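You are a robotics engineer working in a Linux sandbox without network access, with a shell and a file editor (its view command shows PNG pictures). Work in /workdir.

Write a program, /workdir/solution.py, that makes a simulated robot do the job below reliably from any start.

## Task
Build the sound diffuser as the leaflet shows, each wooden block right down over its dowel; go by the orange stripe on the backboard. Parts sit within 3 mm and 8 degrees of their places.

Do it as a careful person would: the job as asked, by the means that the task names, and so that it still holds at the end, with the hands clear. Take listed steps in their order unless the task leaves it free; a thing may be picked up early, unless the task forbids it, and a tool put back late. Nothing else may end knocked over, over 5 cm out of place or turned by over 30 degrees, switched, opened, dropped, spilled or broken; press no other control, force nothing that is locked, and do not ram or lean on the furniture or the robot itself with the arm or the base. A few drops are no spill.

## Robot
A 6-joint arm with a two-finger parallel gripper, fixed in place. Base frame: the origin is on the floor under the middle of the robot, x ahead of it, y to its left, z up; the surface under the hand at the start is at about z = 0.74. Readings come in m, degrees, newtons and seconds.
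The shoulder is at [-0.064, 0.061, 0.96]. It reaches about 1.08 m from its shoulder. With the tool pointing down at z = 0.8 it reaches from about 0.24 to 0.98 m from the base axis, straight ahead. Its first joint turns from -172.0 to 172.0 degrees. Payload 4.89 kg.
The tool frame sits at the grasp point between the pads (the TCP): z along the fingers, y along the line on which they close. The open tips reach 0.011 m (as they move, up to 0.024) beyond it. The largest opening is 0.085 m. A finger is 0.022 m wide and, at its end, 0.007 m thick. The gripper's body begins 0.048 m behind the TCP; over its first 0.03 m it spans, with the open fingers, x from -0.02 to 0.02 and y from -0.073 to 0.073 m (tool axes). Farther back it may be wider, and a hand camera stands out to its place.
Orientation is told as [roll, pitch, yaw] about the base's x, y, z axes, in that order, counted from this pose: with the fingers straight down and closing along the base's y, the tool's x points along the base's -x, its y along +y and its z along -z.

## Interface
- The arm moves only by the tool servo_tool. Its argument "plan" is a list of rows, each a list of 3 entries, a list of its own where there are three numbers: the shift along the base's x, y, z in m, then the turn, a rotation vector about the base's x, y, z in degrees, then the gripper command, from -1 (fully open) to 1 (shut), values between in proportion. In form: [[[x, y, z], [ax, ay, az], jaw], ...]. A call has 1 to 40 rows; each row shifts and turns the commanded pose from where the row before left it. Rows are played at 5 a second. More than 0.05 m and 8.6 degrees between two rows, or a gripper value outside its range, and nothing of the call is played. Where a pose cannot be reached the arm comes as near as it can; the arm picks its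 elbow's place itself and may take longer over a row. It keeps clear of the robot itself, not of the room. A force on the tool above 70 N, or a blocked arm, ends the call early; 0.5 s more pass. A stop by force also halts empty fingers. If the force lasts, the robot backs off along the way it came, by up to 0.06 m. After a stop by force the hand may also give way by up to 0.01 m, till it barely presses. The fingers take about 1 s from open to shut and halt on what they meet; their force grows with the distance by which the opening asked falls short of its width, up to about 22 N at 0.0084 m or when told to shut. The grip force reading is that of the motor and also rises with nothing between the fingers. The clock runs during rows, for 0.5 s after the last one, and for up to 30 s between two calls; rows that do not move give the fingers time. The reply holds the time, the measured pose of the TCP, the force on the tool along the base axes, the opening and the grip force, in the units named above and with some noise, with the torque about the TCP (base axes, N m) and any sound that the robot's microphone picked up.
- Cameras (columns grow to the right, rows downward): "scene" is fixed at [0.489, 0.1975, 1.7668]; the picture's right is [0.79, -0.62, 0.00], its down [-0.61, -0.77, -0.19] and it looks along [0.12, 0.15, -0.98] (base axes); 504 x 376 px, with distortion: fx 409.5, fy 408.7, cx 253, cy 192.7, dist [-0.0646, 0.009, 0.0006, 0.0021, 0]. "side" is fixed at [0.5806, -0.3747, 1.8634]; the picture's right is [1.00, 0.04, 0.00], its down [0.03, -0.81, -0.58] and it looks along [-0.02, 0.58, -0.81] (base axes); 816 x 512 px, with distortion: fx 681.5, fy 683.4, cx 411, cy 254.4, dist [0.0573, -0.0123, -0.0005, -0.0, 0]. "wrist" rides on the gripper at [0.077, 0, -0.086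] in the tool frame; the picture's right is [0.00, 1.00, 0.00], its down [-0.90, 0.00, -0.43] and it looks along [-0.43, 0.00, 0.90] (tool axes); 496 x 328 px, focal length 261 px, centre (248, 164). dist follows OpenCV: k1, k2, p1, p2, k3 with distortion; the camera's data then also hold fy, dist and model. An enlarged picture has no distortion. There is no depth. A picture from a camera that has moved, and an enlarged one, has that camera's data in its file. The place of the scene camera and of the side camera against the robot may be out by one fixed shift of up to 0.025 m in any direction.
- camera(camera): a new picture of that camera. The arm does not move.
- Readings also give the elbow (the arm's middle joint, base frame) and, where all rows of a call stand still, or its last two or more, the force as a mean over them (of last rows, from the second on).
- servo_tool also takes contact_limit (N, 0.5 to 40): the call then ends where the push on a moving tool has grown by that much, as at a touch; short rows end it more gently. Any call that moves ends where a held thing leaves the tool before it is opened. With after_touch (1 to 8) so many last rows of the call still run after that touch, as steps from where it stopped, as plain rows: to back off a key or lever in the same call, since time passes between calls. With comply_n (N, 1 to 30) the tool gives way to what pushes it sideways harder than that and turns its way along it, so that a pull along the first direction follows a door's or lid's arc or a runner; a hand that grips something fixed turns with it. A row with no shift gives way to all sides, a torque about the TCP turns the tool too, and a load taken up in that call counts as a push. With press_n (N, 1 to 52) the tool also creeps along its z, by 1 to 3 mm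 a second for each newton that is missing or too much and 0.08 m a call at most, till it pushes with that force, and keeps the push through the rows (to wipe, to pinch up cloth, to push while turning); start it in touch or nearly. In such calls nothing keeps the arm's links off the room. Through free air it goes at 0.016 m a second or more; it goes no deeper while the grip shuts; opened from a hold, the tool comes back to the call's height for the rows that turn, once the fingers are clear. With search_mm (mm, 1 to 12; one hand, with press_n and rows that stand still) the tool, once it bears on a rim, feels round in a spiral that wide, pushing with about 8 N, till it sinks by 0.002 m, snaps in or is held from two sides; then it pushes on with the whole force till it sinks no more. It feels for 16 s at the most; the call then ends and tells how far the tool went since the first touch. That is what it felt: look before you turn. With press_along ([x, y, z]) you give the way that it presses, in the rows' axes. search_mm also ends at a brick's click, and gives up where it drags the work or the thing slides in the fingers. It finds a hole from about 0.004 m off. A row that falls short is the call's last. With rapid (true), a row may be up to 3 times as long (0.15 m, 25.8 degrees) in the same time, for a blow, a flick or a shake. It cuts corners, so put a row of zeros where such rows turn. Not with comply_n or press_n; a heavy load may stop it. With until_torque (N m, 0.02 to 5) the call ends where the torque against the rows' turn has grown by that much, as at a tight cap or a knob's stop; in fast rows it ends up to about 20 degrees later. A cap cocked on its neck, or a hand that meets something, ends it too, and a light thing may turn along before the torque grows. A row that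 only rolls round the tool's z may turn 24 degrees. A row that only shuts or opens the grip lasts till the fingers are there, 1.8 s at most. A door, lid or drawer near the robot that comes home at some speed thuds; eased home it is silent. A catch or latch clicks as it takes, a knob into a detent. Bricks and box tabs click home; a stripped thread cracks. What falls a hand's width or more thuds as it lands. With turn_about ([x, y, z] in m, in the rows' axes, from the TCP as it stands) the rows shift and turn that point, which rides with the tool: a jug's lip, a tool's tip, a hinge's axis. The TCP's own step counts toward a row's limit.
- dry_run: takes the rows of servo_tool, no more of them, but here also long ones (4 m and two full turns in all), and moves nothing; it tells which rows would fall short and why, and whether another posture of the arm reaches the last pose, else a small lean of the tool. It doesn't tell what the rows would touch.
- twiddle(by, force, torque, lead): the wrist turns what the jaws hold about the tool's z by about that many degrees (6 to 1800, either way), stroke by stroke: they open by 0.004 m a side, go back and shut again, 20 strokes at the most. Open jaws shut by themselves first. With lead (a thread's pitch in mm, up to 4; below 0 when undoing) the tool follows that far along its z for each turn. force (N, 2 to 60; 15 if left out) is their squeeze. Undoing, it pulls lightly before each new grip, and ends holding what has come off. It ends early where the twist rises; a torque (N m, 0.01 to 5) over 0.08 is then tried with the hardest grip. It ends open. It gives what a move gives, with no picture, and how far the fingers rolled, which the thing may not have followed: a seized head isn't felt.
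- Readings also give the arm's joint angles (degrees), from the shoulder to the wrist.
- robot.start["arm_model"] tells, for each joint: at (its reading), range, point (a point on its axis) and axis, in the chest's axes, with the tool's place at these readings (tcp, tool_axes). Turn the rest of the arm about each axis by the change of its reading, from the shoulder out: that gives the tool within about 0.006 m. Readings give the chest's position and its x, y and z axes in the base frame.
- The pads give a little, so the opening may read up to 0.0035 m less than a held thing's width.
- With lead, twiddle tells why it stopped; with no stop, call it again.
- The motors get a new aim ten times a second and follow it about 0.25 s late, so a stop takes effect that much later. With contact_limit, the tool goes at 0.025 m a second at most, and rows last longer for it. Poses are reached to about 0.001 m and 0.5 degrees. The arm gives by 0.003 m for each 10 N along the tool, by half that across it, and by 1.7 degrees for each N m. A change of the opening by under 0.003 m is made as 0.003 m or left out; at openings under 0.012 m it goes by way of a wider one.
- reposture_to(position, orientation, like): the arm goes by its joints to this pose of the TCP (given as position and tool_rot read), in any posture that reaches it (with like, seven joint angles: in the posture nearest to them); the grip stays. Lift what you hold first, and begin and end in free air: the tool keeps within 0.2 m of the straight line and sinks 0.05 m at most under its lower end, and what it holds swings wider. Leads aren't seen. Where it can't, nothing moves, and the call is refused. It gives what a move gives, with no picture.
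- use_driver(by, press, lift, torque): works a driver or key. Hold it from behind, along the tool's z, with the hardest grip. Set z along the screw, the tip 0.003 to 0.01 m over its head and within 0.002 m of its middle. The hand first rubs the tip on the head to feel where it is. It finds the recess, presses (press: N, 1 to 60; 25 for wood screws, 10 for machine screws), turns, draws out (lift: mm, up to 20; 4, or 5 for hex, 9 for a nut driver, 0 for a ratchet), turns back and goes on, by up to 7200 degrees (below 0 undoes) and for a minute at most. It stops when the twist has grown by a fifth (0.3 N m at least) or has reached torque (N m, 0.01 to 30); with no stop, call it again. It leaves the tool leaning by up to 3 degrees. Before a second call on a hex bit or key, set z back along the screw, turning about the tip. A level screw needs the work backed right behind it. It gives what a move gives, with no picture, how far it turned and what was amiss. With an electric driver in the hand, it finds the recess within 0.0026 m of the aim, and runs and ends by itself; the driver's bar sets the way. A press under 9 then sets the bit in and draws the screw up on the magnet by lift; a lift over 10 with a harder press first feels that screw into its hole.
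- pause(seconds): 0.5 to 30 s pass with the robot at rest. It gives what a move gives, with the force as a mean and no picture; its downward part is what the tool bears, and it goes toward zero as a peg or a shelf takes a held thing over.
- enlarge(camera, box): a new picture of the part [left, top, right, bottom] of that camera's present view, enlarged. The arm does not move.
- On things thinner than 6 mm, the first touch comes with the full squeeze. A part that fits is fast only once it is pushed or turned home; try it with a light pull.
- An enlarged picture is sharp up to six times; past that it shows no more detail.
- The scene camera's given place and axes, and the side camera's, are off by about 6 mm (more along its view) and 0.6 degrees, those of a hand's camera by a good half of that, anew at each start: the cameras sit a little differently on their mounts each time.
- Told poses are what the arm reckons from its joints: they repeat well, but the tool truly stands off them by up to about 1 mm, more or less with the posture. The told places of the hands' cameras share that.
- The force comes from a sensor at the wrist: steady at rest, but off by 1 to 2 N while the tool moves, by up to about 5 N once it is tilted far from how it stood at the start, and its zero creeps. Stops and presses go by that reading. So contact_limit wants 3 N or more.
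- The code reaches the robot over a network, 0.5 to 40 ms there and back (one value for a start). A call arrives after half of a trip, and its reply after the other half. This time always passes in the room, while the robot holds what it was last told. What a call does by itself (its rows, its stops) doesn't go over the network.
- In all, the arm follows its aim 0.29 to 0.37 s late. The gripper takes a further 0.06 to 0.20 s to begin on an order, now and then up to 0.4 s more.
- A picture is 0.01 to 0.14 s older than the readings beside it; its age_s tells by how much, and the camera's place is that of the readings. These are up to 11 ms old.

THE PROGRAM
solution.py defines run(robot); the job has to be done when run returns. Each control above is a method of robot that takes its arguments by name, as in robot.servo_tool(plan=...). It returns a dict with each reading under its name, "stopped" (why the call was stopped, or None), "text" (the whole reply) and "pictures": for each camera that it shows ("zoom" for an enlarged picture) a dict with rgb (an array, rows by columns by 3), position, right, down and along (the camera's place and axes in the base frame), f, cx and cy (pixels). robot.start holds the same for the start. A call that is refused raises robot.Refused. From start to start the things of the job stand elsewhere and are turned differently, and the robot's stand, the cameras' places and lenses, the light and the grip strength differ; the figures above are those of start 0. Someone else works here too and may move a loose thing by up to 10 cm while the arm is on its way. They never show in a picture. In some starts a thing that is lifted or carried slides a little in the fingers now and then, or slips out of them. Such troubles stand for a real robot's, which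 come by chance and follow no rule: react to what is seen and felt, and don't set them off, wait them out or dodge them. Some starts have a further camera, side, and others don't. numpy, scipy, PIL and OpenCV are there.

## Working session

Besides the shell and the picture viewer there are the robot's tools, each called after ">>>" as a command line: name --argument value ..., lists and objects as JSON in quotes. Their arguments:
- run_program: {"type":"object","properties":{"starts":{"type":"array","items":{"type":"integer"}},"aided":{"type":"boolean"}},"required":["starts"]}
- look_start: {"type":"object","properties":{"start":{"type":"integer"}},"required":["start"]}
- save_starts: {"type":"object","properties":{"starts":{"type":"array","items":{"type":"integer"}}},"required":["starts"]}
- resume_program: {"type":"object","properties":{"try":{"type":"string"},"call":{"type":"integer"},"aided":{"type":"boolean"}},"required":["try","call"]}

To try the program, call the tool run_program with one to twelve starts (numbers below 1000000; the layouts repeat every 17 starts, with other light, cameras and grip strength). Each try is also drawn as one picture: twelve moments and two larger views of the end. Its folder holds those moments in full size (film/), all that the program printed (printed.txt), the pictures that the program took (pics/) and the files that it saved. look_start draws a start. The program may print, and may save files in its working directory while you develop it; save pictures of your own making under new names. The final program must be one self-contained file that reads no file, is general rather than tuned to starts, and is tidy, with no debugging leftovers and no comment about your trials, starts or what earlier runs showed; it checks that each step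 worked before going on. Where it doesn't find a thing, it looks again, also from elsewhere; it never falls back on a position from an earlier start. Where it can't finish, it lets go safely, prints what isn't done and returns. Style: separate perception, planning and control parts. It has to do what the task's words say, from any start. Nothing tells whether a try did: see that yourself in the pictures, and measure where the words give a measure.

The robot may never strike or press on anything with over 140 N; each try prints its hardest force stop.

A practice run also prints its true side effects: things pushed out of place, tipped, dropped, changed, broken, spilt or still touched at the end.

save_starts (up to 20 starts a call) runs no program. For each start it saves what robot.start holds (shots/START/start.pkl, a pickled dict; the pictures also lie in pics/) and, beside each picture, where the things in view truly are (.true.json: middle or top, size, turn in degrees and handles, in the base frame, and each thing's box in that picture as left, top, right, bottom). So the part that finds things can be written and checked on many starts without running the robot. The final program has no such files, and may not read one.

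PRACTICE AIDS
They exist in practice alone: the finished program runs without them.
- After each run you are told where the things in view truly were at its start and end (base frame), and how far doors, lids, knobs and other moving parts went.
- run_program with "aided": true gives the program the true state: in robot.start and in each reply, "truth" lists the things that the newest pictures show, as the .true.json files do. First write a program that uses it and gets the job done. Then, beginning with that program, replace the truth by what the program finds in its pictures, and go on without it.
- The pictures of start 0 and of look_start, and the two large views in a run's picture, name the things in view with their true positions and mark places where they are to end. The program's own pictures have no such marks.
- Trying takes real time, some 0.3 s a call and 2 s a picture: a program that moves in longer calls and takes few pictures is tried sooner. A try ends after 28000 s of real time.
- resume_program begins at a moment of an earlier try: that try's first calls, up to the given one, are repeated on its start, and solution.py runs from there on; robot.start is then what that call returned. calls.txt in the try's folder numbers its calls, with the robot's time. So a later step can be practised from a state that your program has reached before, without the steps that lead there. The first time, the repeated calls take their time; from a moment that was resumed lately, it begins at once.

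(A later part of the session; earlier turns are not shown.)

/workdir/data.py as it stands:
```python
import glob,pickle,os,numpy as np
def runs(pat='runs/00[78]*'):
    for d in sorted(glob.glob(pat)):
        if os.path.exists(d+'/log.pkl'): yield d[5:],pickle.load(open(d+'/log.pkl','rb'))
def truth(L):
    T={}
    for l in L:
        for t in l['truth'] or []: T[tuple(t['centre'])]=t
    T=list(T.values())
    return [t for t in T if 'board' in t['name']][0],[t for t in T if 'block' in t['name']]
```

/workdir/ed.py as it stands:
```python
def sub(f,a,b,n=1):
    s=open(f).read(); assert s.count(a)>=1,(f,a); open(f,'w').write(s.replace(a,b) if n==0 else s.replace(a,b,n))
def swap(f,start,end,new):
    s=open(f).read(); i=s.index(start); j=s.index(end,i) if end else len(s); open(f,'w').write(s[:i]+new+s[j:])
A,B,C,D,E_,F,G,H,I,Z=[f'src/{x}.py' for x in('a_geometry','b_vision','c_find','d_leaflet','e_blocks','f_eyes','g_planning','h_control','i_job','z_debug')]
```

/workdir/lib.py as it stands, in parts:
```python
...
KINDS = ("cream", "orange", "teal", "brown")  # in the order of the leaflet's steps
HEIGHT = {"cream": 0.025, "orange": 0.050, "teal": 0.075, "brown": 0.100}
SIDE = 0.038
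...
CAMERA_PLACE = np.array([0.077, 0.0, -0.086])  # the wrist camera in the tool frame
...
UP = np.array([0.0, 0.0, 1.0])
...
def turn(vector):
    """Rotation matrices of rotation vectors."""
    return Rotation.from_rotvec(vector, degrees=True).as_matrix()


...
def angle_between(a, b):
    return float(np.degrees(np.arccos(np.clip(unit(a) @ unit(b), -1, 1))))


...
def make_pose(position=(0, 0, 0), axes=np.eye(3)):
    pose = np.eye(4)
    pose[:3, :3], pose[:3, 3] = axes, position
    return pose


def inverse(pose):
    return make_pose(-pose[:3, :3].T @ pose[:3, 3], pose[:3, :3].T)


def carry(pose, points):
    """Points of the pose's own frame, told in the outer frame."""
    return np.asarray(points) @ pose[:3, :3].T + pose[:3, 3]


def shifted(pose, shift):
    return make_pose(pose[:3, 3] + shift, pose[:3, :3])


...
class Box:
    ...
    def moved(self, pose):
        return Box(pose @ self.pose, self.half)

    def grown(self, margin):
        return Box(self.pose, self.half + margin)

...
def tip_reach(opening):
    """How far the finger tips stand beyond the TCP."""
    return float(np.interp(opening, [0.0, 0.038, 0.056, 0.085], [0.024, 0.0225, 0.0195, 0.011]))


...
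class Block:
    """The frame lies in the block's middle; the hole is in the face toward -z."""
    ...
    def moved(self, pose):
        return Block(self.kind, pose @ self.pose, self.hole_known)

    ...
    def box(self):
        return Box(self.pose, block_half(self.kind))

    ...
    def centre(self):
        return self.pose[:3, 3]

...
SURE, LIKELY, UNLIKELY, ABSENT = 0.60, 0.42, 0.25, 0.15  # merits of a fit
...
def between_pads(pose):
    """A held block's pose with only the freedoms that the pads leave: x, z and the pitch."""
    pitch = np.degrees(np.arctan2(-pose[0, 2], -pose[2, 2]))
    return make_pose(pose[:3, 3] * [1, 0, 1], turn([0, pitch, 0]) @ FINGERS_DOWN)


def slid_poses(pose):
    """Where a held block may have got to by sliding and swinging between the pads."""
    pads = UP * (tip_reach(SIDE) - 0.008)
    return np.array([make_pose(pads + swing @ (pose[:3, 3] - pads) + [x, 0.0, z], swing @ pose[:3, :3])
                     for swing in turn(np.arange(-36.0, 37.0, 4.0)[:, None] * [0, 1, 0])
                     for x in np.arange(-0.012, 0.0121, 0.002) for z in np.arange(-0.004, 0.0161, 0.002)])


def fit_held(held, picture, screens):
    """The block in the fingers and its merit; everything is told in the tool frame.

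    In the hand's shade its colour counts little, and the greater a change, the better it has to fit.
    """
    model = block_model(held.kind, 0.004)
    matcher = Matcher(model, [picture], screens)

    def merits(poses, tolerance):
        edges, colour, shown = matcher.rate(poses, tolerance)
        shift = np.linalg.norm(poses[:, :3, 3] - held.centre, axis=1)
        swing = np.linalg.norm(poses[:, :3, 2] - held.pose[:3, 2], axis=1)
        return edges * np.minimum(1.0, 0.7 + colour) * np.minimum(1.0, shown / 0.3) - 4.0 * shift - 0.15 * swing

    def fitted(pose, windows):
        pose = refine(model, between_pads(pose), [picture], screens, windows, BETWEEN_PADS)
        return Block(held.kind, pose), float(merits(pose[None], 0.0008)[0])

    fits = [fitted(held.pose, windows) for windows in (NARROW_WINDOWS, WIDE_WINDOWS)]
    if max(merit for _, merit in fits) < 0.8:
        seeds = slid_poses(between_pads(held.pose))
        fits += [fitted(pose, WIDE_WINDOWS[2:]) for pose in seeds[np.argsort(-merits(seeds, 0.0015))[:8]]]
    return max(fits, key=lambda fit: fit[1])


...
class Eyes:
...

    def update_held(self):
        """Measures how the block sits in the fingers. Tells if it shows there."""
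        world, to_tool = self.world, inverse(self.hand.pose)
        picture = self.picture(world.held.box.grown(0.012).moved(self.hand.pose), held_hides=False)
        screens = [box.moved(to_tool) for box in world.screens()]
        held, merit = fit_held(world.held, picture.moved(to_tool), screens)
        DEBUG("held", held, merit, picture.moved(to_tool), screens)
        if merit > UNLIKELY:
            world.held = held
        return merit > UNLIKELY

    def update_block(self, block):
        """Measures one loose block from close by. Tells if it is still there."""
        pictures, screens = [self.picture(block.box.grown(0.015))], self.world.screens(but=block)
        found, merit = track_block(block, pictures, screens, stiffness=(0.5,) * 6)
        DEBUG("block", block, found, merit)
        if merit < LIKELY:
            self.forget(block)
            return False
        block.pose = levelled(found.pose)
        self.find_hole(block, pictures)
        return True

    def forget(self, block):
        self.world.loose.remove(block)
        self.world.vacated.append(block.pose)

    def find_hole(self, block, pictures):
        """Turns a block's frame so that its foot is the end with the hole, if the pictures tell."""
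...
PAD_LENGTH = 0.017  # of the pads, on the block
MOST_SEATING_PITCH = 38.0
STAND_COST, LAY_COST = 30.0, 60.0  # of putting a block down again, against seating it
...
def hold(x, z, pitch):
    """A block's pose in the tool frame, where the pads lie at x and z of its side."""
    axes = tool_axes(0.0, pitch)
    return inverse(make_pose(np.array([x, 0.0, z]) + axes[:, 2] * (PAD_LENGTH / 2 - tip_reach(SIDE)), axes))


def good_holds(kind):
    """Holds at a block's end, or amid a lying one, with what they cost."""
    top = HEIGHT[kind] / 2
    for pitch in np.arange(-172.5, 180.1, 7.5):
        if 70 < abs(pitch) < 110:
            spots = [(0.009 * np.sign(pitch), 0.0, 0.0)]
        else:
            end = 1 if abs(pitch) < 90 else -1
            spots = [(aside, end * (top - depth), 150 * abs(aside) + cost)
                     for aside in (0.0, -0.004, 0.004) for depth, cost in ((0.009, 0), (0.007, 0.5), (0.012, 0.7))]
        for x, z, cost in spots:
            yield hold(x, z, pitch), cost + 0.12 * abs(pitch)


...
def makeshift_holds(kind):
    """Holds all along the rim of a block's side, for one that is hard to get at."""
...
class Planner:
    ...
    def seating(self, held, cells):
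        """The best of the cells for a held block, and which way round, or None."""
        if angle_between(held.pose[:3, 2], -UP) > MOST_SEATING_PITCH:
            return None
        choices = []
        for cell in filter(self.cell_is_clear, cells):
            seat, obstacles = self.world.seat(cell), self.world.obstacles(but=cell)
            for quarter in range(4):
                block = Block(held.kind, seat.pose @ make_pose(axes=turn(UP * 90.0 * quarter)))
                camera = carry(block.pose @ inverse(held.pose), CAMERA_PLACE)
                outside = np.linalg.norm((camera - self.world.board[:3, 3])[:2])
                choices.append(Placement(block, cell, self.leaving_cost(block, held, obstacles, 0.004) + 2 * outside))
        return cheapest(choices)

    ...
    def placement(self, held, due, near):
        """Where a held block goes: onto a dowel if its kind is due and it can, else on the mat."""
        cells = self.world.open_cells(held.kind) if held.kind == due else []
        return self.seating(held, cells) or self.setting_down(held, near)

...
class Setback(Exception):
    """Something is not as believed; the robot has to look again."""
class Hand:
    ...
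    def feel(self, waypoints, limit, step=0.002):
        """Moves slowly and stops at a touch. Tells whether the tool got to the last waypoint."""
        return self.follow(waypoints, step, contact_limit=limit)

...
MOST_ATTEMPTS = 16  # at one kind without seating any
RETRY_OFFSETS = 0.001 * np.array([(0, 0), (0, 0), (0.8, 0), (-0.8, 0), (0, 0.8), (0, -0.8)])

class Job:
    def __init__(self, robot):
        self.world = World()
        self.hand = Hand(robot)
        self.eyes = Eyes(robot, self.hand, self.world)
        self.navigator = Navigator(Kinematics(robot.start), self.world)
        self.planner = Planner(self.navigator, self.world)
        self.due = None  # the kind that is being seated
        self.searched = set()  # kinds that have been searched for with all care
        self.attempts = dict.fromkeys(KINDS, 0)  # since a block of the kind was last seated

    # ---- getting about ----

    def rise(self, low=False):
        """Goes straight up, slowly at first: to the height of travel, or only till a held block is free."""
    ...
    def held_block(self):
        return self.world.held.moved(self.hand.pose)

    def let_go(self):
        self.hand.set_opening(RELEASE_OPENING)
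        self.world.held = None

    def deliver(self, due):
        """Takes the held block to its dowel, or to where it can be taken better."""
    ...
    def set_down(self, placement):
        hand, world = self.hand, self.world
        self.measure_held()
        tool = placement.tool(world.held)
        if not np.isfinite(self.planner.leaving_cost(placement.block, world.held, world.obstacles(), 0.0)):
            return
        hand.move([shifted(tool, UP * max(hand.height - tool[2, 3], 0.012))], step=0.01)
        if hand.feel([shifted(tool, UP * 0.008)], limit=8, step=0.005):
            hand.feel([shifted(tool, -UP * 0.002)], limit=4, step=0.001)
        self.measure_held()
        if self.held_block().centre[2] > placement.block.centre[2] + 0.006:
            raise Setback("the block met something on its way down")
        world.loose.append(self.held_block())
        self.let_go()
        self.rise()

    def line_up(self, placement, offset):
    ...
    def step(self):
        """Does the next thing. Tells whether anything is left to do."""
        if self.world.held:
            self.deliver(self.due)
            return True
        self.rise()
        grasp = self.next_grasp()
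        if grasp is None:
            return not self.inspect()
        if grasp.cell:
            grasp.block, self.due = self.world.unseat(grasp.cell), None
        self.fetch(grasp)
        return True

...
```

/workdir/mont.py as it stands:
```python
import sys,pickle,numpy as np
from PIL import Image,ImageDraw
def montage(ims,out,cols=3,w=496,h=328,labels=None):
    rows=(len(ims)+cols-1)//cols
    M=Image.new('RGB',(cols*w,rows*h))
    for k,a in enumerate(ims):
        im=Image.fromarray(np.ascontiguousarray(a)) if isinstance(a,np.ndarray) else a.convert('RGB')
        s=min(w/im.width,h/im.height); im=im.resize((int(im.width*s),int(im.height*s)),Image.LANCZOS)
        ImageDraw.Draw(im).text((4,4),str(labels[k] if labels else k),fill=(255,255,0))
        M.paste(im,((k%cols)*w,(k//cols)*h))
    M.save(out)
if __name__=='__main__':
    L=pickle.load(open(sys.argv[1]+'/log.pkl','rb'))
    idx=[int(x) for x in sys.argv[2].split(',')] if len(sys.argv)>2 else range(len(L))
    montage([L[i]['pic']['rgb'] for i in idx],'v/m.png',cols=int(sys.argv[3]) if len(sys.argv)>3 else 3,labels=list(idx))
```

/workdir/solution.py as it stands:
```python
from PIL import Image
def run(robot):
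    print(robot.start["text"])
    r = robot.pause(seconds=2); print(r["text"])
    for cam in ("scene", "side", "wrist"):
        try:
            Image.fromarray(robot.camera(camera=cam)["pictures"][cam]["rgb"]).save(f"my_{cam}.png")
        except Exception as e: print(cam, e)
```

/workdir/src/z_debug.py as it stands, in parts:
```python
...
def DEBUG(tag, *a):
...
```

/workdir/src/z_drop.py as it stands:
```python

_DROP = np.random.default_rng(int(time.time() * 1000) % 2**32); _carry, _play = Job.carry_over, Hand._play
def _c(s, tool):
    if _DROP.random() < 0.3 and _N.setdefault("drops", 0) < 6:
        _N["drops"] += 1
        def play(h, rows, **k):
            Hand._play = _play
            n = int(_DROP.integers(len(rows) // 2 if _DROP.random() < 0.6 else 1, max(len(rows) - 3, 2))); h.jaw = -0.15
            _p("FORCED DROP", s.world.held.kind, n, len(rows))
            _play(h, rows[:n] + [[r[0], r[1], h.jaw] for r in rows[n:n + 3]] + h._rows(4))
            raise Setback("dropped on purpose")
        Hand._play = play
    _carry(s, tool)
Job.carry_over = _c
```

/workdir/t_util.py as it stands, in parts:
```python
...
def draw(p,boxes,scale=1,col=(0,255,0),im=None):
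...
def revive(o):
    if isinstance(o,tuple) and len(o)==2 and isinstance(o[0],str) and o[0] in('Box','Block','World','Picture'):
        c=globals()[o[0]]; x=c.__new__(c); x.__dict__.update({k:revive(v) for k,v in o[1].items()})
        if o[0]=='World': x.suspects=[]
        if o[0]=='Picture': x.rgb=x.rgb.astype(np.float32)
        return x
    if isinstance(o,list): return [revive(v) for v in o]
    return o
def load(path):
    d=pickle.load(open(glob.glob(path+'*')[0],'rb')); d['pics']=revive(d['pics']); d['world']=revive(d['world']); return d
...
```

```bash
cd /workdir; cat src/b_vision.py src/c_find.py src/d_leaflet.py; cat build.sh ed.py
```

```text
# ======================================================================================
# Perception: pictures, models and fitting
# ======================================================================================

# Hue (degrees) and saturation in the plane of log(R/G), log(B/G):
# hue, its tolerance, then the saturation's ramp up and ramp down.
COLOURS = {
    "cream": (-66.0, 14.0, (0.10, 0.18, 0.48, 0.62)),
    "cream top": (-67.0, 14.0, (0.10, 0.18, 0.36, 0.43)),
    "orange": (-53.0, 11.0, (0.45, 0.60, 2.50, 3.00)),
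    "teal": (184.0, 22.0, (0.10, 0.22, 2.50, 3.00)),
    "brown": (-35.0, 14.0, (0.08, 0.17, 0.70, 0.90)),
    "wood": (-62.0, 14.0, (0.12, 0.22, 0.62, 0.80)),
    "grey": (0.0, 1e6, (-1.0, -0.5, 0.11, 0.18)),
}
LOG_FLOOR = 6.0
WIDE_WINDOWS, NARROW_WINDOWS = (0.003, 0.002, 0.0015, 0.001, 0.001), (0.001, 0.001, 0.0007)


def blurred(image, sigma):
    return cv2.GaussianBlur(image, (0, 0), sigma)


def box_blurred(image, width):
    return cv2.blur(image, (int(width) // 2 * 2 + 1,) * 2)


def lookup(image, pixels):
    """The image's values at continuous pixel coordinates of any shape (..., 2)."""
    flat = (pixels.reshape(-1, 2) - 0.5).astype(np.float32)
    width = 1024
    padded = np.zeros((len(flat) + width - len(flat) % width, 2), np.float32)
    padded[:len(flat)] = flat
    values = cv2.remap(image, padded.reshape(-1, width, 2), None, cv2.INTER_LINEAR,
                       borderMode=cv2.BORDER_REPLICATE)
    return values.reshape(len(padded), -1)[:len(flat)].reshape(pixels.shape[:-1] + image.shape[2:])


def log_chroma(rgb):
    logs = np.log(rgb + LOG_FLOOR)
    return np.stack([logs[..., 0] - logs[..., 1], logs[..., 2] - logs[..., 1]], -1)


def colour_likeness(chroma, burnt, name):
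    """From 0 to 1; where the red or the green channel is burnt out, its true value may be any higher."""
    hue, tolerance, ramp = COLOURS[name]
    red, blue = chroma[..., 0], chroma[..., 1]
    if name in ("cream", "cream top", "orange", "wood"):
        blue = np.where(burnt[..., 1], np.minimum(blue, -0.25), blue)
        red = np.where(burnt[..., 0], np.maximum(red, blue / np.tan(np.radians(hue))), red)
    off = wrap(np.degrees(np.arctan2(blue, red)) - hue) / tolerance
    strength = np.interp(np.hypot(red, blue), ramp, [0, 1, 1, 0])
    return (strength / (1 + off ** 4)).astype(np.float32)


class Picture:
    """One camera picture with its geometry, and maps that are worked out on demand."""

    def __init__(self, shot, hand=(), cast=(0.0, 0.0)):
        self.rgb = np.asarray(shot["rgb"], np.float32)
        self.size = np.array(self.rgb.shape[1::-1])
        axes = Rotation.from_matrix(np.array([shot["right"], shot["down"], shot["along"]]).T)
        self.pose = make_pose(shot["position"], axes.as_matrix())
        self.focal = np.array([shot["f"], shot.get("fy", shot["f"])], float)
        self.centre = np.array([shot["cx"], shot["cy"]], float)
        self.radial = list(shot["dist"][:2]) if "dist" in shot else None
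        self.hand = list(hand)
        self.cast = np.array(cast, np.float32)
        self._maps = {}

    @property
    def position(self):
        return self.pose[:3, 3]

    def moved(self, pose):
        """The same picture, told in another frame."""
        other = copy.copy(self)
        other.pose, other.hand = pose @ self.pose, [box.moved(pose) for box in self.hand]
        return other

    def project(self, points):
        """Pixels and depths of points."""
        local = (points - self.position) @ self.pose[:3, :3]
        flat = local[..., :2] / np.maximum(local[..., 2:], 1e-3)
        if self.radial:
            r2 = np.minimum((flat ** 2).sum(-1, keepdims=True), 1.5)
            flat = flat * (1 + self.radial[0] * r2 + self.radial[1] * r2 ** 2)
        return flat * self.focal + self.centre, local[..., 2]

    def rays(self, pixels):
        """Rays of unit depth through pixels, leaving out the lens's distortion."""
        flat = (np.asarray(pixels, float) - self.centre) / self.focal
        return np.concatenate([flat, np.ones_like(flat[..., :1])], -1) @ self.pose[:3, :3].T

    def contains(self, pixels, margin=3.0):
        return ((pixels > margin) & (pixels < self.size - margin)).all(-1)

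    def scale_at(self, point):
        """Pixels per metre."""
        return self.focal[0] / max(float(self.project(point)[1]), 0.05)

    def shows(self, points, screens=()):
        """Which points lie in the picture and behind neither the hand nor a screen."""
        pixels, depth = self.project(points)
        seen = self.contains(pixels) & (depth > 0.03)
        for box in self.hand + list(screens):
            seen &= box.entry(self.position, points - self.position) > 0.995
        return seen

    def depth_map(self, screens):
        """Depth of the hand and the screens, at half the picture's resolution."""
        depth = np.full(self.size[::-1] // 2, 9.0, np.float32)
        for box in self.hand + list(screens):
            pixels, depths = self.project(box.corners())
            low = np.clip(pixels.min(0) // 2, 0, self.size // 2).astype(int)
            high = np.clip(pixels.max(0) // 2 + 1, 0, self.size // 2).astype(int)
            if depths.max() > 0.01 and (high > low).all():
                grid = np.stack(np.meshgrid(*map(np.arange, low, high)), -1) * 2 + 1.0
                part = depth[low[1]:high[1], low[0]:high[0]]
                np.minimum(part, box.entry(self.position, self.rays(grid)), out=part)
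        return depth

    def open_to_view(self, depth_map, pixels, depth):
        cells = np.clip(pixels // 2, 0, self.size // 2 - 1).astype(np.intp)
        return self.contains(pixels) & (depth < depth_map[cells[..., 1], cells[..., 0]] + 0.002)

    def set_cast(self, cast):
        self.cast = np.array(cast, np.float32)
        self._maps = {key: value for key, value in self._maps.items()
                      if key != "chroma" and key not in COLOURS}

    def _cached(self, key, make):
        if key not in self._maps:
            self._maps[key] = make()
        return self._maps[key]

    def chroma(self):
        return self._cached("chroma", lambda: log_chroma(blurred(self.rgb, 1.0)) - self.cast)

    def brightness(self):
        return self._cached("brightness",
                            lambda: np.log(blurred(self.rgb, 0.8).mean(2) + LOG_FLOOR))

    def colour(self, name):
        return self._cached(name, lambda: colour_likeness(self.chroma(), self.rgb > 245, name))

    def _thin_edges(self):
        logs = np.log(blurred(self.rgb, 1.1) + 2 * LOG_FLOOR)
        dx, dy = cv2.Sobel(logs, -1, 1, 0) / 8, cv2.Sobel(logs, -1, 0, 1) / 8
        xx, yy, xy = (dx * dx).mean(2), (dy * dy).mean(2), (dx * dy).mean(2)
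        double = np.arctan2(2 * xy, xx - yy)
        slope = np.sqrt(np.hypot(xx - yy, 2 * xy))
        across = np.stack([np.cos(double / 2), np.sin(double / 2)], -1)
        grid = np.stack(np.meshgrid(*map(np.arange, self.size)), -1) + 0.5
        ridge = (slope >= lookup(slope, grid + across * 0.8)) & (slope > lookup(slope, grid - across * 0.8))
        weight = ridge * slope ** 2 / (slope ** 2 + 0.012 ** 2)
        return np.stack([weight * np.cos(double), weight * np.sin(double)], -1).astype(np.float32)

    def edges(self, sigma):
        """Edge directions as doubled angles, spread so that a clear straight edge gives 1."""
        sigma = 2 ** (round(2 * np.log2(max(sigma, 1.0))) / 2)
        thin = self._cached("thin", self._thin_edges)
        return self._cached(sigma, lambda: blurred(thin, sigma) * np.float32(sigma * 2.5))


@dataclass
class Model:
    """Points on a thing's edges and coloured patches, in its own frame."""
    points: np.ndarray
    tangents: np.ndarray
    sides: np.ndarray  # two normals a point; it shows where one of them faces the camera
    weights: np.ndarray
    patches: np.ndarray
    normals: np.ndarray
    colours: np.ndarray

    def __add__(self, other):
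        return Model(*map(np.concatenate, zip(vars(self).values(), vars(other).values())))


def box_model(box, colour, spacing, top_only=False, weight=1.0):
    edges, patches, axes = [], [], np.eye(3)
    for along, (i, j) in ((0, (1, 2)), (1, (0, 2)), (2, (0, 1))):
        count = max(2, int(round(2 * box.half[along] / spacing)))
        for a, b in itertools.product((-1, 1), repeat=2):
            if top_only and (j != 2 or b < 0):
                continue
            for t in (np.arange(count) + 0.5) / count * 1.8 - 0.9:
                place = (axes[along] * t + axes[i] * a + axes[j] * b) * box.half
                edges.append((place, axes[along], (axes[i] * a, axes[j] * b)))
        for side in (-1, 1):
            if top_only and (along != 2 or side < 0):
                continue
            for a, b in itertools.product((-0.55, 0.55), repeat=2):
                place = (axes[along] * side + axes[i] * a + axes[j] * b) * box.half
                patches.append((place, axes[along] * side))
    points, tangents, sides = map(np.array, zip(*edges))
    places, normals = map(np.array, zip(*patches))
    turned = box.pose[:3, :3].T
    return Model(carry(box.pose, points), tangents @ turned, sides @ turned,
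                 np.full(len(points), weight), carry(box.pose, places), normals @ turned,
                 np.array([colour] * len(places)))


def block_model(kind, spacing):
    return box_model(Box(make_pose(), block_half(kind)), kind, spacing)


def dowel_model(cell):
    """The rim's far half, which stands out against the dark backboard."""
    outward = np.array([level_direction(a) for a in range(0, 360, 36)])
    top = cell_place(cell) + UP * DOWEL_HEIGHT
    facing = unit(0.12 * UP - outward)
    return Model(top + outward * DOWEL_RADIUS - UP * DOWEL_CHAMFER, np.cross(UP, outward),
                 np.stack([facing, facing], 1), np.full(len(outward), 0.5),
                 top[None], UP[None], np.array(["wood"]))


def board_model(seated, fine, dowel_rims):
    spacing = 0.008 if fine else 0.03
    slab = box_model(Box.between(SLAB_LOW, SLAB_HIGH), "grey", spacing, top_only=True)
    slab.patches = np.array([[x, y, 0] for x in (-0.086, 0.086) for y in (-0.04, 0.06)])
    stripe = box_model(Box.between(STRIPE_LOW, STRIPE_HIGH), "orange", spacing, top_only=True)
    model = slab + stripe
    for cell in CELLS:
        if cell in seated:
            box = Box(seat_pose(cell, seated[cell]), block_half(seated[cell]))
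            part = box_model(box, seated[cell], spacing, top_only=not fine, weight=0.4)
        else:
            part = dowel_model(cell)
            part.weights *= dowel_rims
        model = model + part
    return model


class Matcher:
    """Rates many poses of one model against some pictures at once."""

    def __init__(self, model, pictures, screens=()):
        self.model = model
        self.views = [(picture, picture.depth_map(screens)) for picture in pictures]

    def rate(self, poses, tolerance):
        """For each pose: how well the edges fit, how well the colours, and how much shows."""
        model = self.model
        axes = poses[:, :3, :3].transpose(0, 2, 1).astype(np.float32)
        places = poses[:, None, :3, 3].astype(np.float32)
        points, patches = model.points @ axes + places, model.patches @ axes + places
        ahead = points + 0.001 * (model.tangents @ axes)
        middle = np.median(places[:, 0], axis=0)
        sums = np.zeros((5, len(poses)))
        for picture, depth_map in self.views:
            eye = np.einsum("nij,nj->ni", axes, picture.position - places[:, 0])
            reach = np.linalg.norm(eye, axis=1, keepdims=True)
            a, b = [(eye @ model.sides[:, k].T - (model.sides[:, k] * model.points).sum(1)) / reach
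                    for k in (0, 1)]
            pixels, depth = picture.project(points)
            step = picture.project(ahead)[0] - pixels
            length = np.linalg.norm(step, axis=-1) + 1e-9
            scale = picture.scale_at(middle)
            weight = (np.maximum(a, b) > 0.05) * model.weights * length / (0.001 * scale)
            whole = weight.sum(1) + 1e-9
            weight = weight * picture.open_to_view(depth_map, pixels, depth)
            field_ = lookup(picture.edges(tolerance * scale), pixels)
            x, y = step[..., 0] / length, step[..., 1] / length
            fit = np.clip(field_[..., 0] * (y * y - x * x) - field_[..., 1] * 2 * x * y, 0, 1)
            sums[0] += (weight * fit).sum(1) / whole
            sums[1] += weight.sum(1) / whole

            pixels, depth = picture.project(patches)
            facing = (eye @ model.normals.T - (model.normals * model.patches).sum(1)) / reach
            weight = np.maximum(facing - 0.1, 0) * picture.open_to_view(depth_map, pixels, depth)
            for name in set(model.colours):
                mine = model.colours == name
                sums[2] += (weight[:, mine] * lookup(picture.colour(name), pixels[:, mine])).sum(1)
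            sums[3] += weight.sum(1)
        return sums[0] / (sums[1] + 0.005), sums[2] / (sums[3] + 0.05), sums[1]

    def merit(self, poses, tolerance):
        edges, colour, shown = self.rate(poses, tolerance)
        enough = np.minimum(1.0, shown / (0.35 * min(len(self.views), 3)))
        return edges * (0.15 + 0.85 * colour) * enough

    def search(self, poses, shake, tolerances, rng, count=700, keep=50):
        """Anneals a population; shake holds the spreads of shift and turn per tolerance."""
        for tolerance in tolerances:
            merits = np.concatenate([self.merit(part, tolerance) for part in
                                     np.array_split(poses, 1 + len(poses) // 1500)])
            best = poses[np.argsort(-merits)[:keep]]
            poses = best[np.arange(count) % len(best)].copy()
            noise = rng.normal(size=(count, 6)) * shake * tolerance * rng.uniform(0.3, 1.2, (count, 1))
            noise[:len(best)] = 0
            poses[:, :3, 3] += noise[:, :3]
            poses[:, :3, :3] = turn(noise[:, 3:]) @ poses[:, :3, :3]
        return best


def measure_edges(picture, model, pose, screens, window):
    """Finds the model's edges within a window: model points, image normals, pixels, weights."""
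    points = carry(pose, model.points)
    view = unit(carry(inverse(pose), picture.position) - model.points)
    facing = np.einsum("nki,ni->nk", model.sides, view)
    sliver = (facing.min(1) > -0.04) & (facing.min(1) < max(0.04, window / min(HEIGHT.values())))
    use = (facing.max(1) > 0.08) & ~sliver & (model.weights > 0)
    use[use] = picture.shows(points[use], screens)
    pixels = picture.project(points[use])[0]
    tangent = unit(picture.project(points[use] + 0.001 * model.tangents[use] @ pose[:3, :3].T)[0] - pixels)
    normal = tangent[:, ::-1] * [1, -1]
    scale = picture.scale_at(pose[:3, 3])
    reach = max(window * scale, 1.5)
    offsets = np.arange(-np.ceil(reach) - 2, np.ceil(reach) + 2.1, 0.5)
    taps = np.linspace(-1, 1, 5) * max(0.001 * scale, 1.0)
    grid = (pixels[:, None, None] + offsets[None, :, None, None] * normal[:, None, None]
            + taps[None, None, :, None] * tangent[:, None, None])
    profile = lookup(picture.rgb, grid).mean(2)
    slope = np.linalg.norm(profile[:, 4:] - profile[:, :-4], axis=2) / np.sqrt(3)
    contrast = slope / (profile[:, 2:-2].mean(2) + 2 * LOG_FLOOR)
    offsets = offsets[2:-2]
    peak = np.zeros_like(slope, bool)
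    peak[:, 1:-1] = (slope[:, 1:-1] >= slope[:, :-2]) & (slope[:, 1:-1] > slope[:, 2:])
    strength = peak * contrast / (contrast + 0.06)
    best = np.argmax(strength * np.exp(-0.5 * (offsets / reach) ** 2), axis=1).clip(1, len(offsets) - 2)
    rows = np.arange(len(best))
    before, at, after = slope[rows, best - 1], slope[rows, best], slope[rows, best + 1]
    fine = np.clip(0.25 * (after - before) / np.maximum(2 * at - before - after, 1e-6), -0.25, 0.25)
    found = pixels + (offsets[best] + fine)[:, None] * normal
    return model.points[use], normal, found, strength[rows, best] * model.weights[use]


def refine(model, pose, pictures, screens=(), windows=WIDE_WINDOWS, stiffness=(1e-3,) * 6):
    """Draws the pose onto the pictures' edges.

    stiffness holds it to where it began, along and about the base axes, in units of one
    edge point for a millimetre or a degree.
    """
    units = np.array([0.001] * 3 + [1.0] * 3)
    total = np.zeros(6)
    for window in windows:
        found = [(picture, measure_edges(picture, model, pose, screens, window)) for picture in pictures]
        for _ in range(3):
            normal_matrix = np.diag(stiffness) + 0.01 * np.eye(6)
            pull = -np.array(stiffness) * total
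            for picture, (own, normal, pixels, weight) in found:
                points = carry(pose, own)
                projected, depth = picture.project(points)
                miss = ((pixels - projected) * normal).sum(1) * depth / picture.focal[0]
                flat = (projected - picture.centre) / picture.focal
                way = np.c_[normal, -(normal * flat).sum(1)] @ picture.pose[:3, :3].T
                rows = np.c_[way, np.radians(np.cross(points - pose[:3, 3], way)) * 1000]
                slack = max(0.35 * window, 0.5 / picture.scale_at(pose[:3, 3]))
                weight = weight / (1 + (miss / slack) ** 2)
                normal_matrix = normal_matrix + (rows * weight[:, None]).T @ rows
                pull = pull + (rows * weight[:, None]).T @ (miss * 1000)
            step = np.linalg.solve(normal_matrix, pull)
            total += step
            pose = nudged(pose, (step * units)[:3], step[3:])
    return pose


# ======================================================================================
# Perception: the backboard, the mat and the camera's mount
# ======================================================================================

LEVEL = (1e-3, 1e-3, 1e-3, 1e4, 1e4, 1e-3)
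LEVEL_AT_HEIGHT = (1e-3, 1e-3, 1e4, 1e4, 1e4, 1e-3)
USUAL_CAST = np.array([-0.06, 0.03])  # the middle of what cameras make of grey


def search_board(pictures, seated, guess, spread, swing, rng, height_known=True, screens=()):
    """The best pose within spread and swing of a guess, with its merit."""
    count = int(np.clip((spread / 0.005) ** 2 * swing / 2, 600, 20000))
    poses = np.repeat(guess[None], count, 0)
    poses[1:, :2, 3] += rng.uniform(-spread, spread, (count - 1, 2))
    poses[1:, :3, :3] = turn(rng.uniform(-swing, swing, (count - 1, 1)) * UP) @ guess[:3, :3]
    shake = np.array([1, 1, 0 if height_known else 1, 0, 0, 600.0])
    matcher = Matcher(board_model(seated, fine=False, dowel_rims=False), pictures, screens)
    best = matcher.search(poses, shake, (0.005, 0.004, 0.003, 0.002, 0.001), rng, 400, 30)[0]
    return track_board(pictures, seated, best, height_known, screens)


def track_board(pictures, seated, guess, height_known=True, screens=()):
    """The pose close to a guess, with its merit."""
    close = min(picture.scale_at(guess[:3, 3]) for picture in pictures) > 900
    model = board_model(seated, fine=True, dowel_rims=close)
    screens = list(screens) + [Box(guess @ seat_pose(cell, kind), block_half(kind) - 0.0003)
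                               for cell, kind in seated.items()]
    pose = refine(model, guess, pictures, screens, stiffness=LEVEL_AT_HEIGHT if height_known else LEVEL)
    edges, colour, shown = Matcher(model, pictures, screens).rate(pose[None], 0.0012 if seated else 0.0008)
    return pose, float(edges[0] * (0.3 + 0.7 * colour[0]) * min(1.0, shown[0] / 0.04))


def level_grid(centre, half, step):
    """Points of a level square grid, rows along y."""
    ticks = np.arange(-half, half, step)
    x, y = np.meshgrid(ticks, ticks)
    return np.stack([x, y, np.zeros_like(x)], -1) + centre


def peaks(image, count, radius, floor):
    """Row and column of the highest spots of a map that lie a radius apart."""
    image, found = image.astype(np.float32), []
    while len(found) < count and image.max() > floor:
        row, column = np.unravel_index(np.argmax(image), image.shape)
        found.append((row, column))
        cv2.circle(image, (int(column), int(row)), int(radius), floor, -1)
    return found


def spot_board(picture, rng):
    """Looks for the bare backboard anywhere in a picture, starting from dark grey patches.

    Gives its pose, the merit and the cast that makes it grey.
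    """
    height = TABLE_Z + MAT_THICKNESS - SLAB_LOW[2]
    ray = picture.rays(picture.size / 2)
    grid = level_grid(picture.position + ray * (height - picture.position[2]) / ray[2], 0.7, 0.004)
    pixels = picture.project(grid)[0]
    light = np.clip(lookup(picture.brightness(), pixels), 3.6, None)
    dark = cv2.blur(light, (75, 75)) - cv2.blur(light, (43, 43))
    chroma = lookup(picture.chroma(), pixels) + picture.cast
    grey = (np.linalg.norm(chroma - USUAL_CAST, axis=2) < 0.3) & picture.contains(pixels)
    best = (None, 0.0, picture.cast)
    for row, column in peaks(dark * cv2.blur(np.float32(grey), (43, 43)), 8, 18, 0.01):
        patch = chroma[max(row - 15, 0):row + 15, max(column - 15, 0):column + 15]
        picture.set_cast(np.median(patch, axis=(0, 1)))
        pose, merit = search_board([picture], {}, make_pose(grid[row, column]), 0.025, 180, rng, False)
        if merit > best[1] and abs(pose[2, 3] - height) < 0.06:
            best = (pose, merit, picture.cast)
        if best[1] > 0.55:
            break
    return best


def fit_mount(pictures, poses):
    """The wrist camera's true place against its told one, and the backboard's pose.

    Each picture comes with the backboard's pose as that picture alone has it.
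    """
    model = board_model({}, fine=True, dowel_rims=True)
    found = []
    for picture, pose in zip(pictures, poses):
        pose = refine(model, pose, [picture], windows=(0.0015, 0.001, 0.001))
        found.append((picture, *measure_edges(picture, model, pose, (), 0.001)))

    def unpack(values):
        return (make_pose(values[:3] * 0.001, turn(values[3:6])),
                nudged(poses[0], values[6:9] * 0.001, UP * values[9]))

    def misses(values):
        mount, board = unpack(values)
        parts = [values[:3] / 5, values[3:6] / 0.5]
        for picture, own, normal, pixels, weight in found:
            points = carry(picture.pose @ inverse(mount) @ inverse(picture.pose) @ board, own)
            parts.append(((picture.project(points)[0] - pixels) * normal).sum(1) * np.sqrt(weight))
        return np.concatenate(parts)

    result = least_squares(misses, np.zeros(10), loss="soft_l1", f_scale=0.7)
    return (*unpack(result.x), float(np.median(np.abs(result.fun))))


def colour_cast(pictures, board):
    """By how much the pictures' cast has to change to make the mat round the backboard grey."""
    ring = np.array([[x, y, SLAB_LOW[2]] for x in np.linspace(-0.115, 0.115, 12) for y in (-0.115, 0.11)])
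    points = carry(board, np.concatenate([ring, ring[:, [1, 0, 2]]]))
    chroma = np.concatenate([np.zeros((1, 2))] + [
        lookup(picture.chroma(), picture.project(points[picture.shows(points)])[0]) for picture in pictures])
    return np.median(chroma[np.linalg.norm(chroma, axis=1) < 0.22], axis=0)


def find_mat(pictures, world):
    """The rectangle round the backboard that holds the most grey and the least wood."""
    step, half = 0.004, 0.56
    grid = level_grid(np.r_[world.board[:2, 3], world.mat_z], half, step)
    total, count = np.zeros((2, *grid.shape[:2]), np.float32)
    for picture in pictures:
        pixels, depth = picture.project(grid)
        seen = picture.open_to_view(picture.depth_map(world.screens()), pixels, depth)
        total += seen * lookup(picture.colour("grey") - picture.colour("wood"), pixels)
        count += seen
    evidence = total / (count + 0.1) - 0.1
    middle = len(grid) // 2

    def best_span(line):
        low = middle - np.argmax(np.cumsum(line[middle::-1]))
        return low, middle + np.argmax(np.cumsum(line[middle:])) + 1

    def best_rectangle(yaw):
        spin = cv2.getRotationMatrix2D((middle, middle), yaw, 1.0)
        turned = cv2.warpAffine(evidence, spin, evidence.shape, borderValue=-0.1)
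        rows = (middle - 32, middle + 32)
        for _ in range(3):
            columns = best_span(np.maximum(turned[slice(*rows)].sum(0), known_grey))
            rows = best_span(np.maximum(turned[:, slice(*columns)].sum(1), known_grey))
        return turned[slice(*rows), slice(*columns)].sum(), yaw, columns, rows

    known_grey = np.where(np.abs(np.arange(len(grid)) - middle) * step < SLAB_HIGH[0], 1.0, -np.inf)
    _, yaw, columns, rows = max(map(best_rectangle, np.arange(0.0, 90.0, 1.0)))
    low, high = (np.array([columns, rows]).T - middle - 0.5) * step
    mat = Box.between((*(low - MAT_RIM), -MAT_THICKNESS), (*(high + MAT_RIM), 0.0))
    return mat.moved(make_pose(grid[middle, middle], turn(UP * yaw)))

# ======================================================================================
# Perception: the leaflet
# ======================================================================================

# Printed colours against the paper: log(R/G), log(B/G) and log brightness.
INKS = {"cream": (0.10, -0.27, -0.25), "orange": (0.48, -0.62, -0.60),
        "teal": (-0.55, -0.02, -0.70), "brown": (0.33, -0.20, -1.15)}
PLAN_CORNERS = np.array([[SLAB_LOW[0], SLAB_LOW[1]], [SLAB_LOW[0], SLAB_HIGH[1]],
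                         [SLAB_HIGH[0], SLAB_HIGH[1]], [SLAB_HIGH[0], SLAB_LOW[1]]], np.float32)


@dataclass
class Reading:
    """The leaflet's view from above, as one picture shows it."""
    plan: dict
    doubt: float
    pose: np.ndarray  # of the printed backboard


def dark_quadrangles(picture):
    """Outlines of dark four-sided patches, clockwise as seen."""
    grey = blurred(picture.rgb.max(2), 0.7)
    for level in np.percentile(grey, 97) * np.array([0.3, 0.38, 0.46, 0.55, 0.65]):
        for width in (1, 3):
            mask = cv2.morphologyEx(np.uint8(grey < level), cv2.MORPH_OPEN, np.ones((width, width)))
            for contour in cv2.findContours(mask, cv2.RETR_LIST, cv2.CHAIN_APPROX_SIMPLE)[0]:
                hull = cv2.convexHull(contour, clockwise=False)
                area = cv2.contourArea(hull)
                corners = cv2.approxPolyDP(hull, 0.025 * cv2.arcLength(hull, True), True)
                if area > 1500 and len(corners) == 4 and cv2.contourArea(corners) > 0.9 * area:
                    yield corners[:, 0].astype(np.float32) + 0.5


def decode_plan(picture, corners):
    """The plan within corners that begin at the stripe's left end, with how doubtful it is."""
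    homography = cv2.getPerspectiveTransform(PLAN_CORNERS, corners)

    def colours(points):
        points = np.array(points, np.float32)
        pixels = cv2.perspectiveTransform(points.reshape(-1, 1, 2), homography).reshape(points.shape)
        rgb = lookup(picture.rgb, pixels)
        return np.concatenate([log_chroma(rgb), np.log(rgb[..., 1:2] + LOG_FLOOR)], -1)

    paper = np.median(colours([(x, y) for x in (-0.104, 0.104) for y in (-0.06, 0, 0.06)]), axis=0)
    spots = np.array(list(itertools.product((-0.009, 0, 0.009), repeat=2)))
    cells = colours([cell_place(cell)[:2] + spots for cell in CELLS]) - paper
    stripe = colours([[(x, y) for y in (-0.094, -0.092, -0.09)] for x in (-0.06, -0.02, 0.02, 0.06)])
    redness = ((stripe - paper)[..., 0] - (stripe - paper)[..., 1]).max(1).min()
    inks = np.array([INKS[kind] for kind in KINDS])
    misses = np.linalg.norm((cells[:, :, None] - inks) * [1, 1, 0.4], axis=3)
    misses = np.percentile(misses, 75, axis=1)
    ranked = np.sort(misses, axis=1)
    plan = {cell: KINDS[k] for cell, k in zip(CELLS, misses.argmin(1))}
    sound = redness > 0.45 and len(set(plan.values())) > 2
    return plan, float((ranked[:, 0] / ranked[:, 1]).max()) if sound else np.inf


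def read_leaflet(picture):
    """The least doubtful reading of the view from above, or None."""
    found = [(*decode_plan(picture, corners), corners) for outline in dark_quadrangles(picture)
             for corners in (np.roll(outline, k, axis=0) for k in range(4))]
    plan, doubt, corners = min(found, key=lambda item: item[1], default=(None, np.inf, None))
    if doubt > 0.7:
        return None
    printed = np.c_[PLAN_CORNERS * PLAN_SCALE, np.zeros(4)]
    flat = np.ascontiguousarray((corners - picture.centre) / picture.focal)
    _, rotations, places, _ = cv2.solvePnPGeneric(printed, flat, np.eye(3), None, flags=cv2.SOLVEPNP_IPPE)
    poses = [picture.pose @ make_pose(place.ravel(), cv2.Rodrigues(rotation)[0])
             for rotation, place in zip(rotations, places)]
    return Reading(plan, doubt, min(poses, key=lambda pose: abs(pose[2, 0]) - 0.3 * pose[2, 1]))

#!/bin/bash
# ./build.sh [dbg|drop]
cd /workdir; cat src/[a-y]_*.py > lib.py
case "$1" in
 dbg) cat lib.py src/z_debug.py > solution.py;;
 drop) cat lib.py src/z_debug.py src/z_drop.py > solution.py;;
 *) grep -v 'DEBUG(' lib.py > solution.py;;
esac
python3 -m py_compile solution.py
def sub(f,a,b,n=1):
    s=open(f).read(); assert s.count(a)>=1,(f,a); open(f,'w').write(s.replace(a,b) if n==0 else s.replace(a,b,n))
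def swap(f,start,end,new):
    s=open(f).read(); i=s.index(start); j=s.index(end,i) if end else len(s); open(f,'w').write(s[:i]+new+s[j:])
A,B,C,D,E_,F,G,H,I,Z=[f'src/{x}.py' for x in('a_geometry','b_vision','c_find','d_leaflet','e_blocks','f_eyes','g_planning','h_control','i_job','z_debug')]
```

```bash
cd /workdir; cat > /tmp/p.py <<'E'
import sys; sys.path.insert(0,'/workdir')
from ed import *
# wider second look
swap(F,'    def update_held(self):','    def update_block(', '''    def update_held(self):
        """Measures how the block sits in the fingers, looking more widely if need be. Tells if it shows there."""
        world, to_tool = self.world, inverse(self.hand.pose)
        screens = [box.moved(to_tool) for box in world.screens()]
        for reach in (0.012, 0.03):
            picture = self.picture(world.held.box.grown(reach).moved(self.hand.pose), held_hides=False)
            held, merit = fit_held(world.held, picture.moved(to_tool), screens, reach)
            DEBUG("held", held, merit, picture.moved(to_tool), screens)
            if merit > SURE:
                break
        if merit > UNLIKELY:
            world.held = held
        return merit > UNLIKELY

''')
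swap(E_,'def slid_poses(pose):','def fit_held(', '''def slid_poses(pose, reach):
    """Where a held block may have got to by sliding and swinging between the pads."""
    pads = UP * (tip_reach(SIDE) - 0.008)
    slides = itertools.product(np.arange(-reach, reach + 0.001, 0.002), [0.0], np.arange(-0.004, reach + 0.005, 0.002))
    swings = turn(np.arange(-36.0, 37.0, 4.0)[:, None] * [0, 1, 0])
    return np.array([make_pose(pads + swing @ (pose[:3, 3] - pads) + slide, swing @ pose[:3, :3])
                     for slide, swing in itertools.product(slides, swings)])


''')
sub(E_,'def fit_held(held, picture, screens):\n    """The block in the fingers and its merit; everything is told in the tool frame.','def fit_held(held, picture, screens, reach):\n    """The block in the fingers, within a reach of where it was, and its merit; all in the tool frame.')
sub(E_,'slid_poses(between_pads(held.pose))','slid_poses(between_pads(held.pose), reach)')
sub(G,'MOST_SEATING_PITCH = 38.0','MOST_SEATING_PITCH = 41.5')
sub(G,'''def good_holds(kind):''','''def is_firm(held):
    """Whether the middle of the pads is on a held block."""
    pads = carry(inverse(held.pose), UP * (tip_reach(SIDE) - PAD_LENGTH / 2))
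    return bool((np.abs(pads) < held.box.half + 0.001).all())


def is_seen_end_on(pose):
    """Whether the camera sees too little of a held block's sides to tell its pitch well."""
    return angle_between(pose[:3, 2], CAMERA_PLACE - pose[:3, 3]) < 14.0


def good_holds(kind):''')
sub(G,'''            yield hold(x, z, pitch), cost + 0.12 * abs(pitch)''','''            pose = hold(x, z, pitch)
            yield pose, cost + 0.12 * abs(pitch) + 2.0 * is_seen_end_on(pose)''')
sub(G,'''-UP) > MOST_SEATING_PITCH:''','''-UP) > MOST_SEATING_PITCH or not is_firm(held):''')
sub(I,'''        if self.held_block().centre[2] > placement.block.centre[2] + 0.006:
            raise Setback("the block met something on its way down")
        world.loose.append(self.held_block())
        self.let_go()
        self.rise()
''','''        height = self.held_block().centre[2] - placement.block.centre[2]
        if height > 0.018:
            raise Setback("the block met something on its way down")
        world.loose.append(self.held_block())
        self.let_go()
        self.rise()
        if height > 0.006:
            raise Setback("the block came to rest too soon")

    def abandon(self):
        """Lowers the held block onto whatever is below it and lets go."""
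        hand = self.hand
        hand.feel([shifted(hand.pose, UP * (self.world.table_z - hand.height))], limit=4)
        self.let_go()
''')
sub(I,'''        if self.world.held:
            self.deliver(self.due)
            return True
''','''        if self.world.held:
            self.deliveries += 1
            if self.deliveries > MOST_SEATINGS + MOST_SETTINGS_DOWN:
                self.abandon()
                raise Setback("the block couldn't be taken anywhere")
            self.deliver(self.due if self.deliveries <= MOST_SEATINGS else None)
            return True
''')
sub(I,'''        world.loose.remove(block)
        world.held = Block(block.kind, inverse(hand.pose) @ tool @ grasp.held.pose)
''','''        world.loose.remove(block)
        world.held = Block(block.kind, inverse(hand.pose) @ tool @ grasp.held.pose)
        self.deliveries = 0
''')
sub(I,'''  # since a block of the kind was last seated
''','''  # since a block of the kind was last seated
        self.deliveries = 0  # begun with the block that is held
''')
sub(I,'''RETRY_OFFSETS =''','''MOST_SEATINGS, MOST_SETTINGS_DOWN = 3, 5  # begun with one hold on a block
RETRY_OFFSETS =''')
sub(I,'''        for _ in range(3):
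            if world.held and hand.grips_block:
                with contextlib.suppress(Setback):
                    self.deliver(due=None)
        if world.held and hand.grips_block:
            hand.feel([shifted(hand.pose, UP * (world.table_z - hand.height))], limit=4)
            self.let_go()
        world.held = None
        with contextlib.suppress(Setback):
            self.rise()
''','''        for _ in range(3):
            if world.held and hand.grips_block:
                with contextlib.suppress(Exception):
                    self.deliver(due=None)
        if world.held and hand.grips_block:
            self.abandon()
        world.held = None
        with contextlib.suppress(Setback):
            self.rise()
''')
E
python3 /tmp/p.py && ./build.sh drop && cat > /tmp/s.py <<'E'
import sys; sys.path.insert(0,'/workdir')
from t_util import *
import time
for k in KINDS: print(k,[p for p in np.arange(-60,61,7.5) if is_seen_end_on(hold(0,HEIGHT[k]/2-.009,p))], all(is_firm(Block(k,h)) for h,_ in list(good_holds(k))+list(makeshift_holds(k))))
H=pickle.load(open('runs/019_start49/held.pkl','rb'))
ims=[]
for h in H[-5:]:
    p=revive(h[5]); t=time.time(); b,m=fit_held(Block(h[1],H[-6][3]),p,revive(h[6]),0.03); print(h[0],b.centre*1000,m,is_firm(b),time.time()-t); ims.append(draw(p,[b.box]))
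montage(ims,'v/m.png',cols=3,labels=[h[0] for h in H[-5:]])
E
python3 /tmp/s.py
```

```text
cream [np.float64(30.0), np.float64(37.5), np.float64(45.0)] True
orange [np.float64(22.5), np.float64(30.0), np.float64(37.5), np.float64(45.0), np.float64(52.5)] True
teal [np.float64(22.5), np.float64(30.0), np.float64(37.5), np.float64(45.0), np.float64(52.5)] True
brown [np.float64(22.5), np.float64(30.0), np.float64(37.5), np.float64(45.0), np.float64(52.5)] True
430 [20.19 -0.25 33.73] 0.5158963240687056 False 0.663947343826294
433 [22.8  -0.05 28.14] 0.669059049877159 False 0.4863440990447998
435 [24.01 -0.18 27.87] 0.5882764609309332 False 0.4953608512878418
438 [20.22 -0.28 29.67] 0.5270162929565598 False 0.5109450817108154
441 [18.8  -0.41 33.39] 0.6604661301641959 False 0.5539045333862305
```

```bash
cd /workdir; python3 - <<'E'
from ed import *
sub(G,'return angle_between(pose[:3, 2], CAMERA_PLACE - pose[:3, 3]) < 14.0','return np.linalg.norm(np.cross(pose[:3, 2], CAMERA_PLACE - pose[:3, 3])) < SIDE / 2 + 0.01')
E
./build.sh drop
```

```text
(no output)
```

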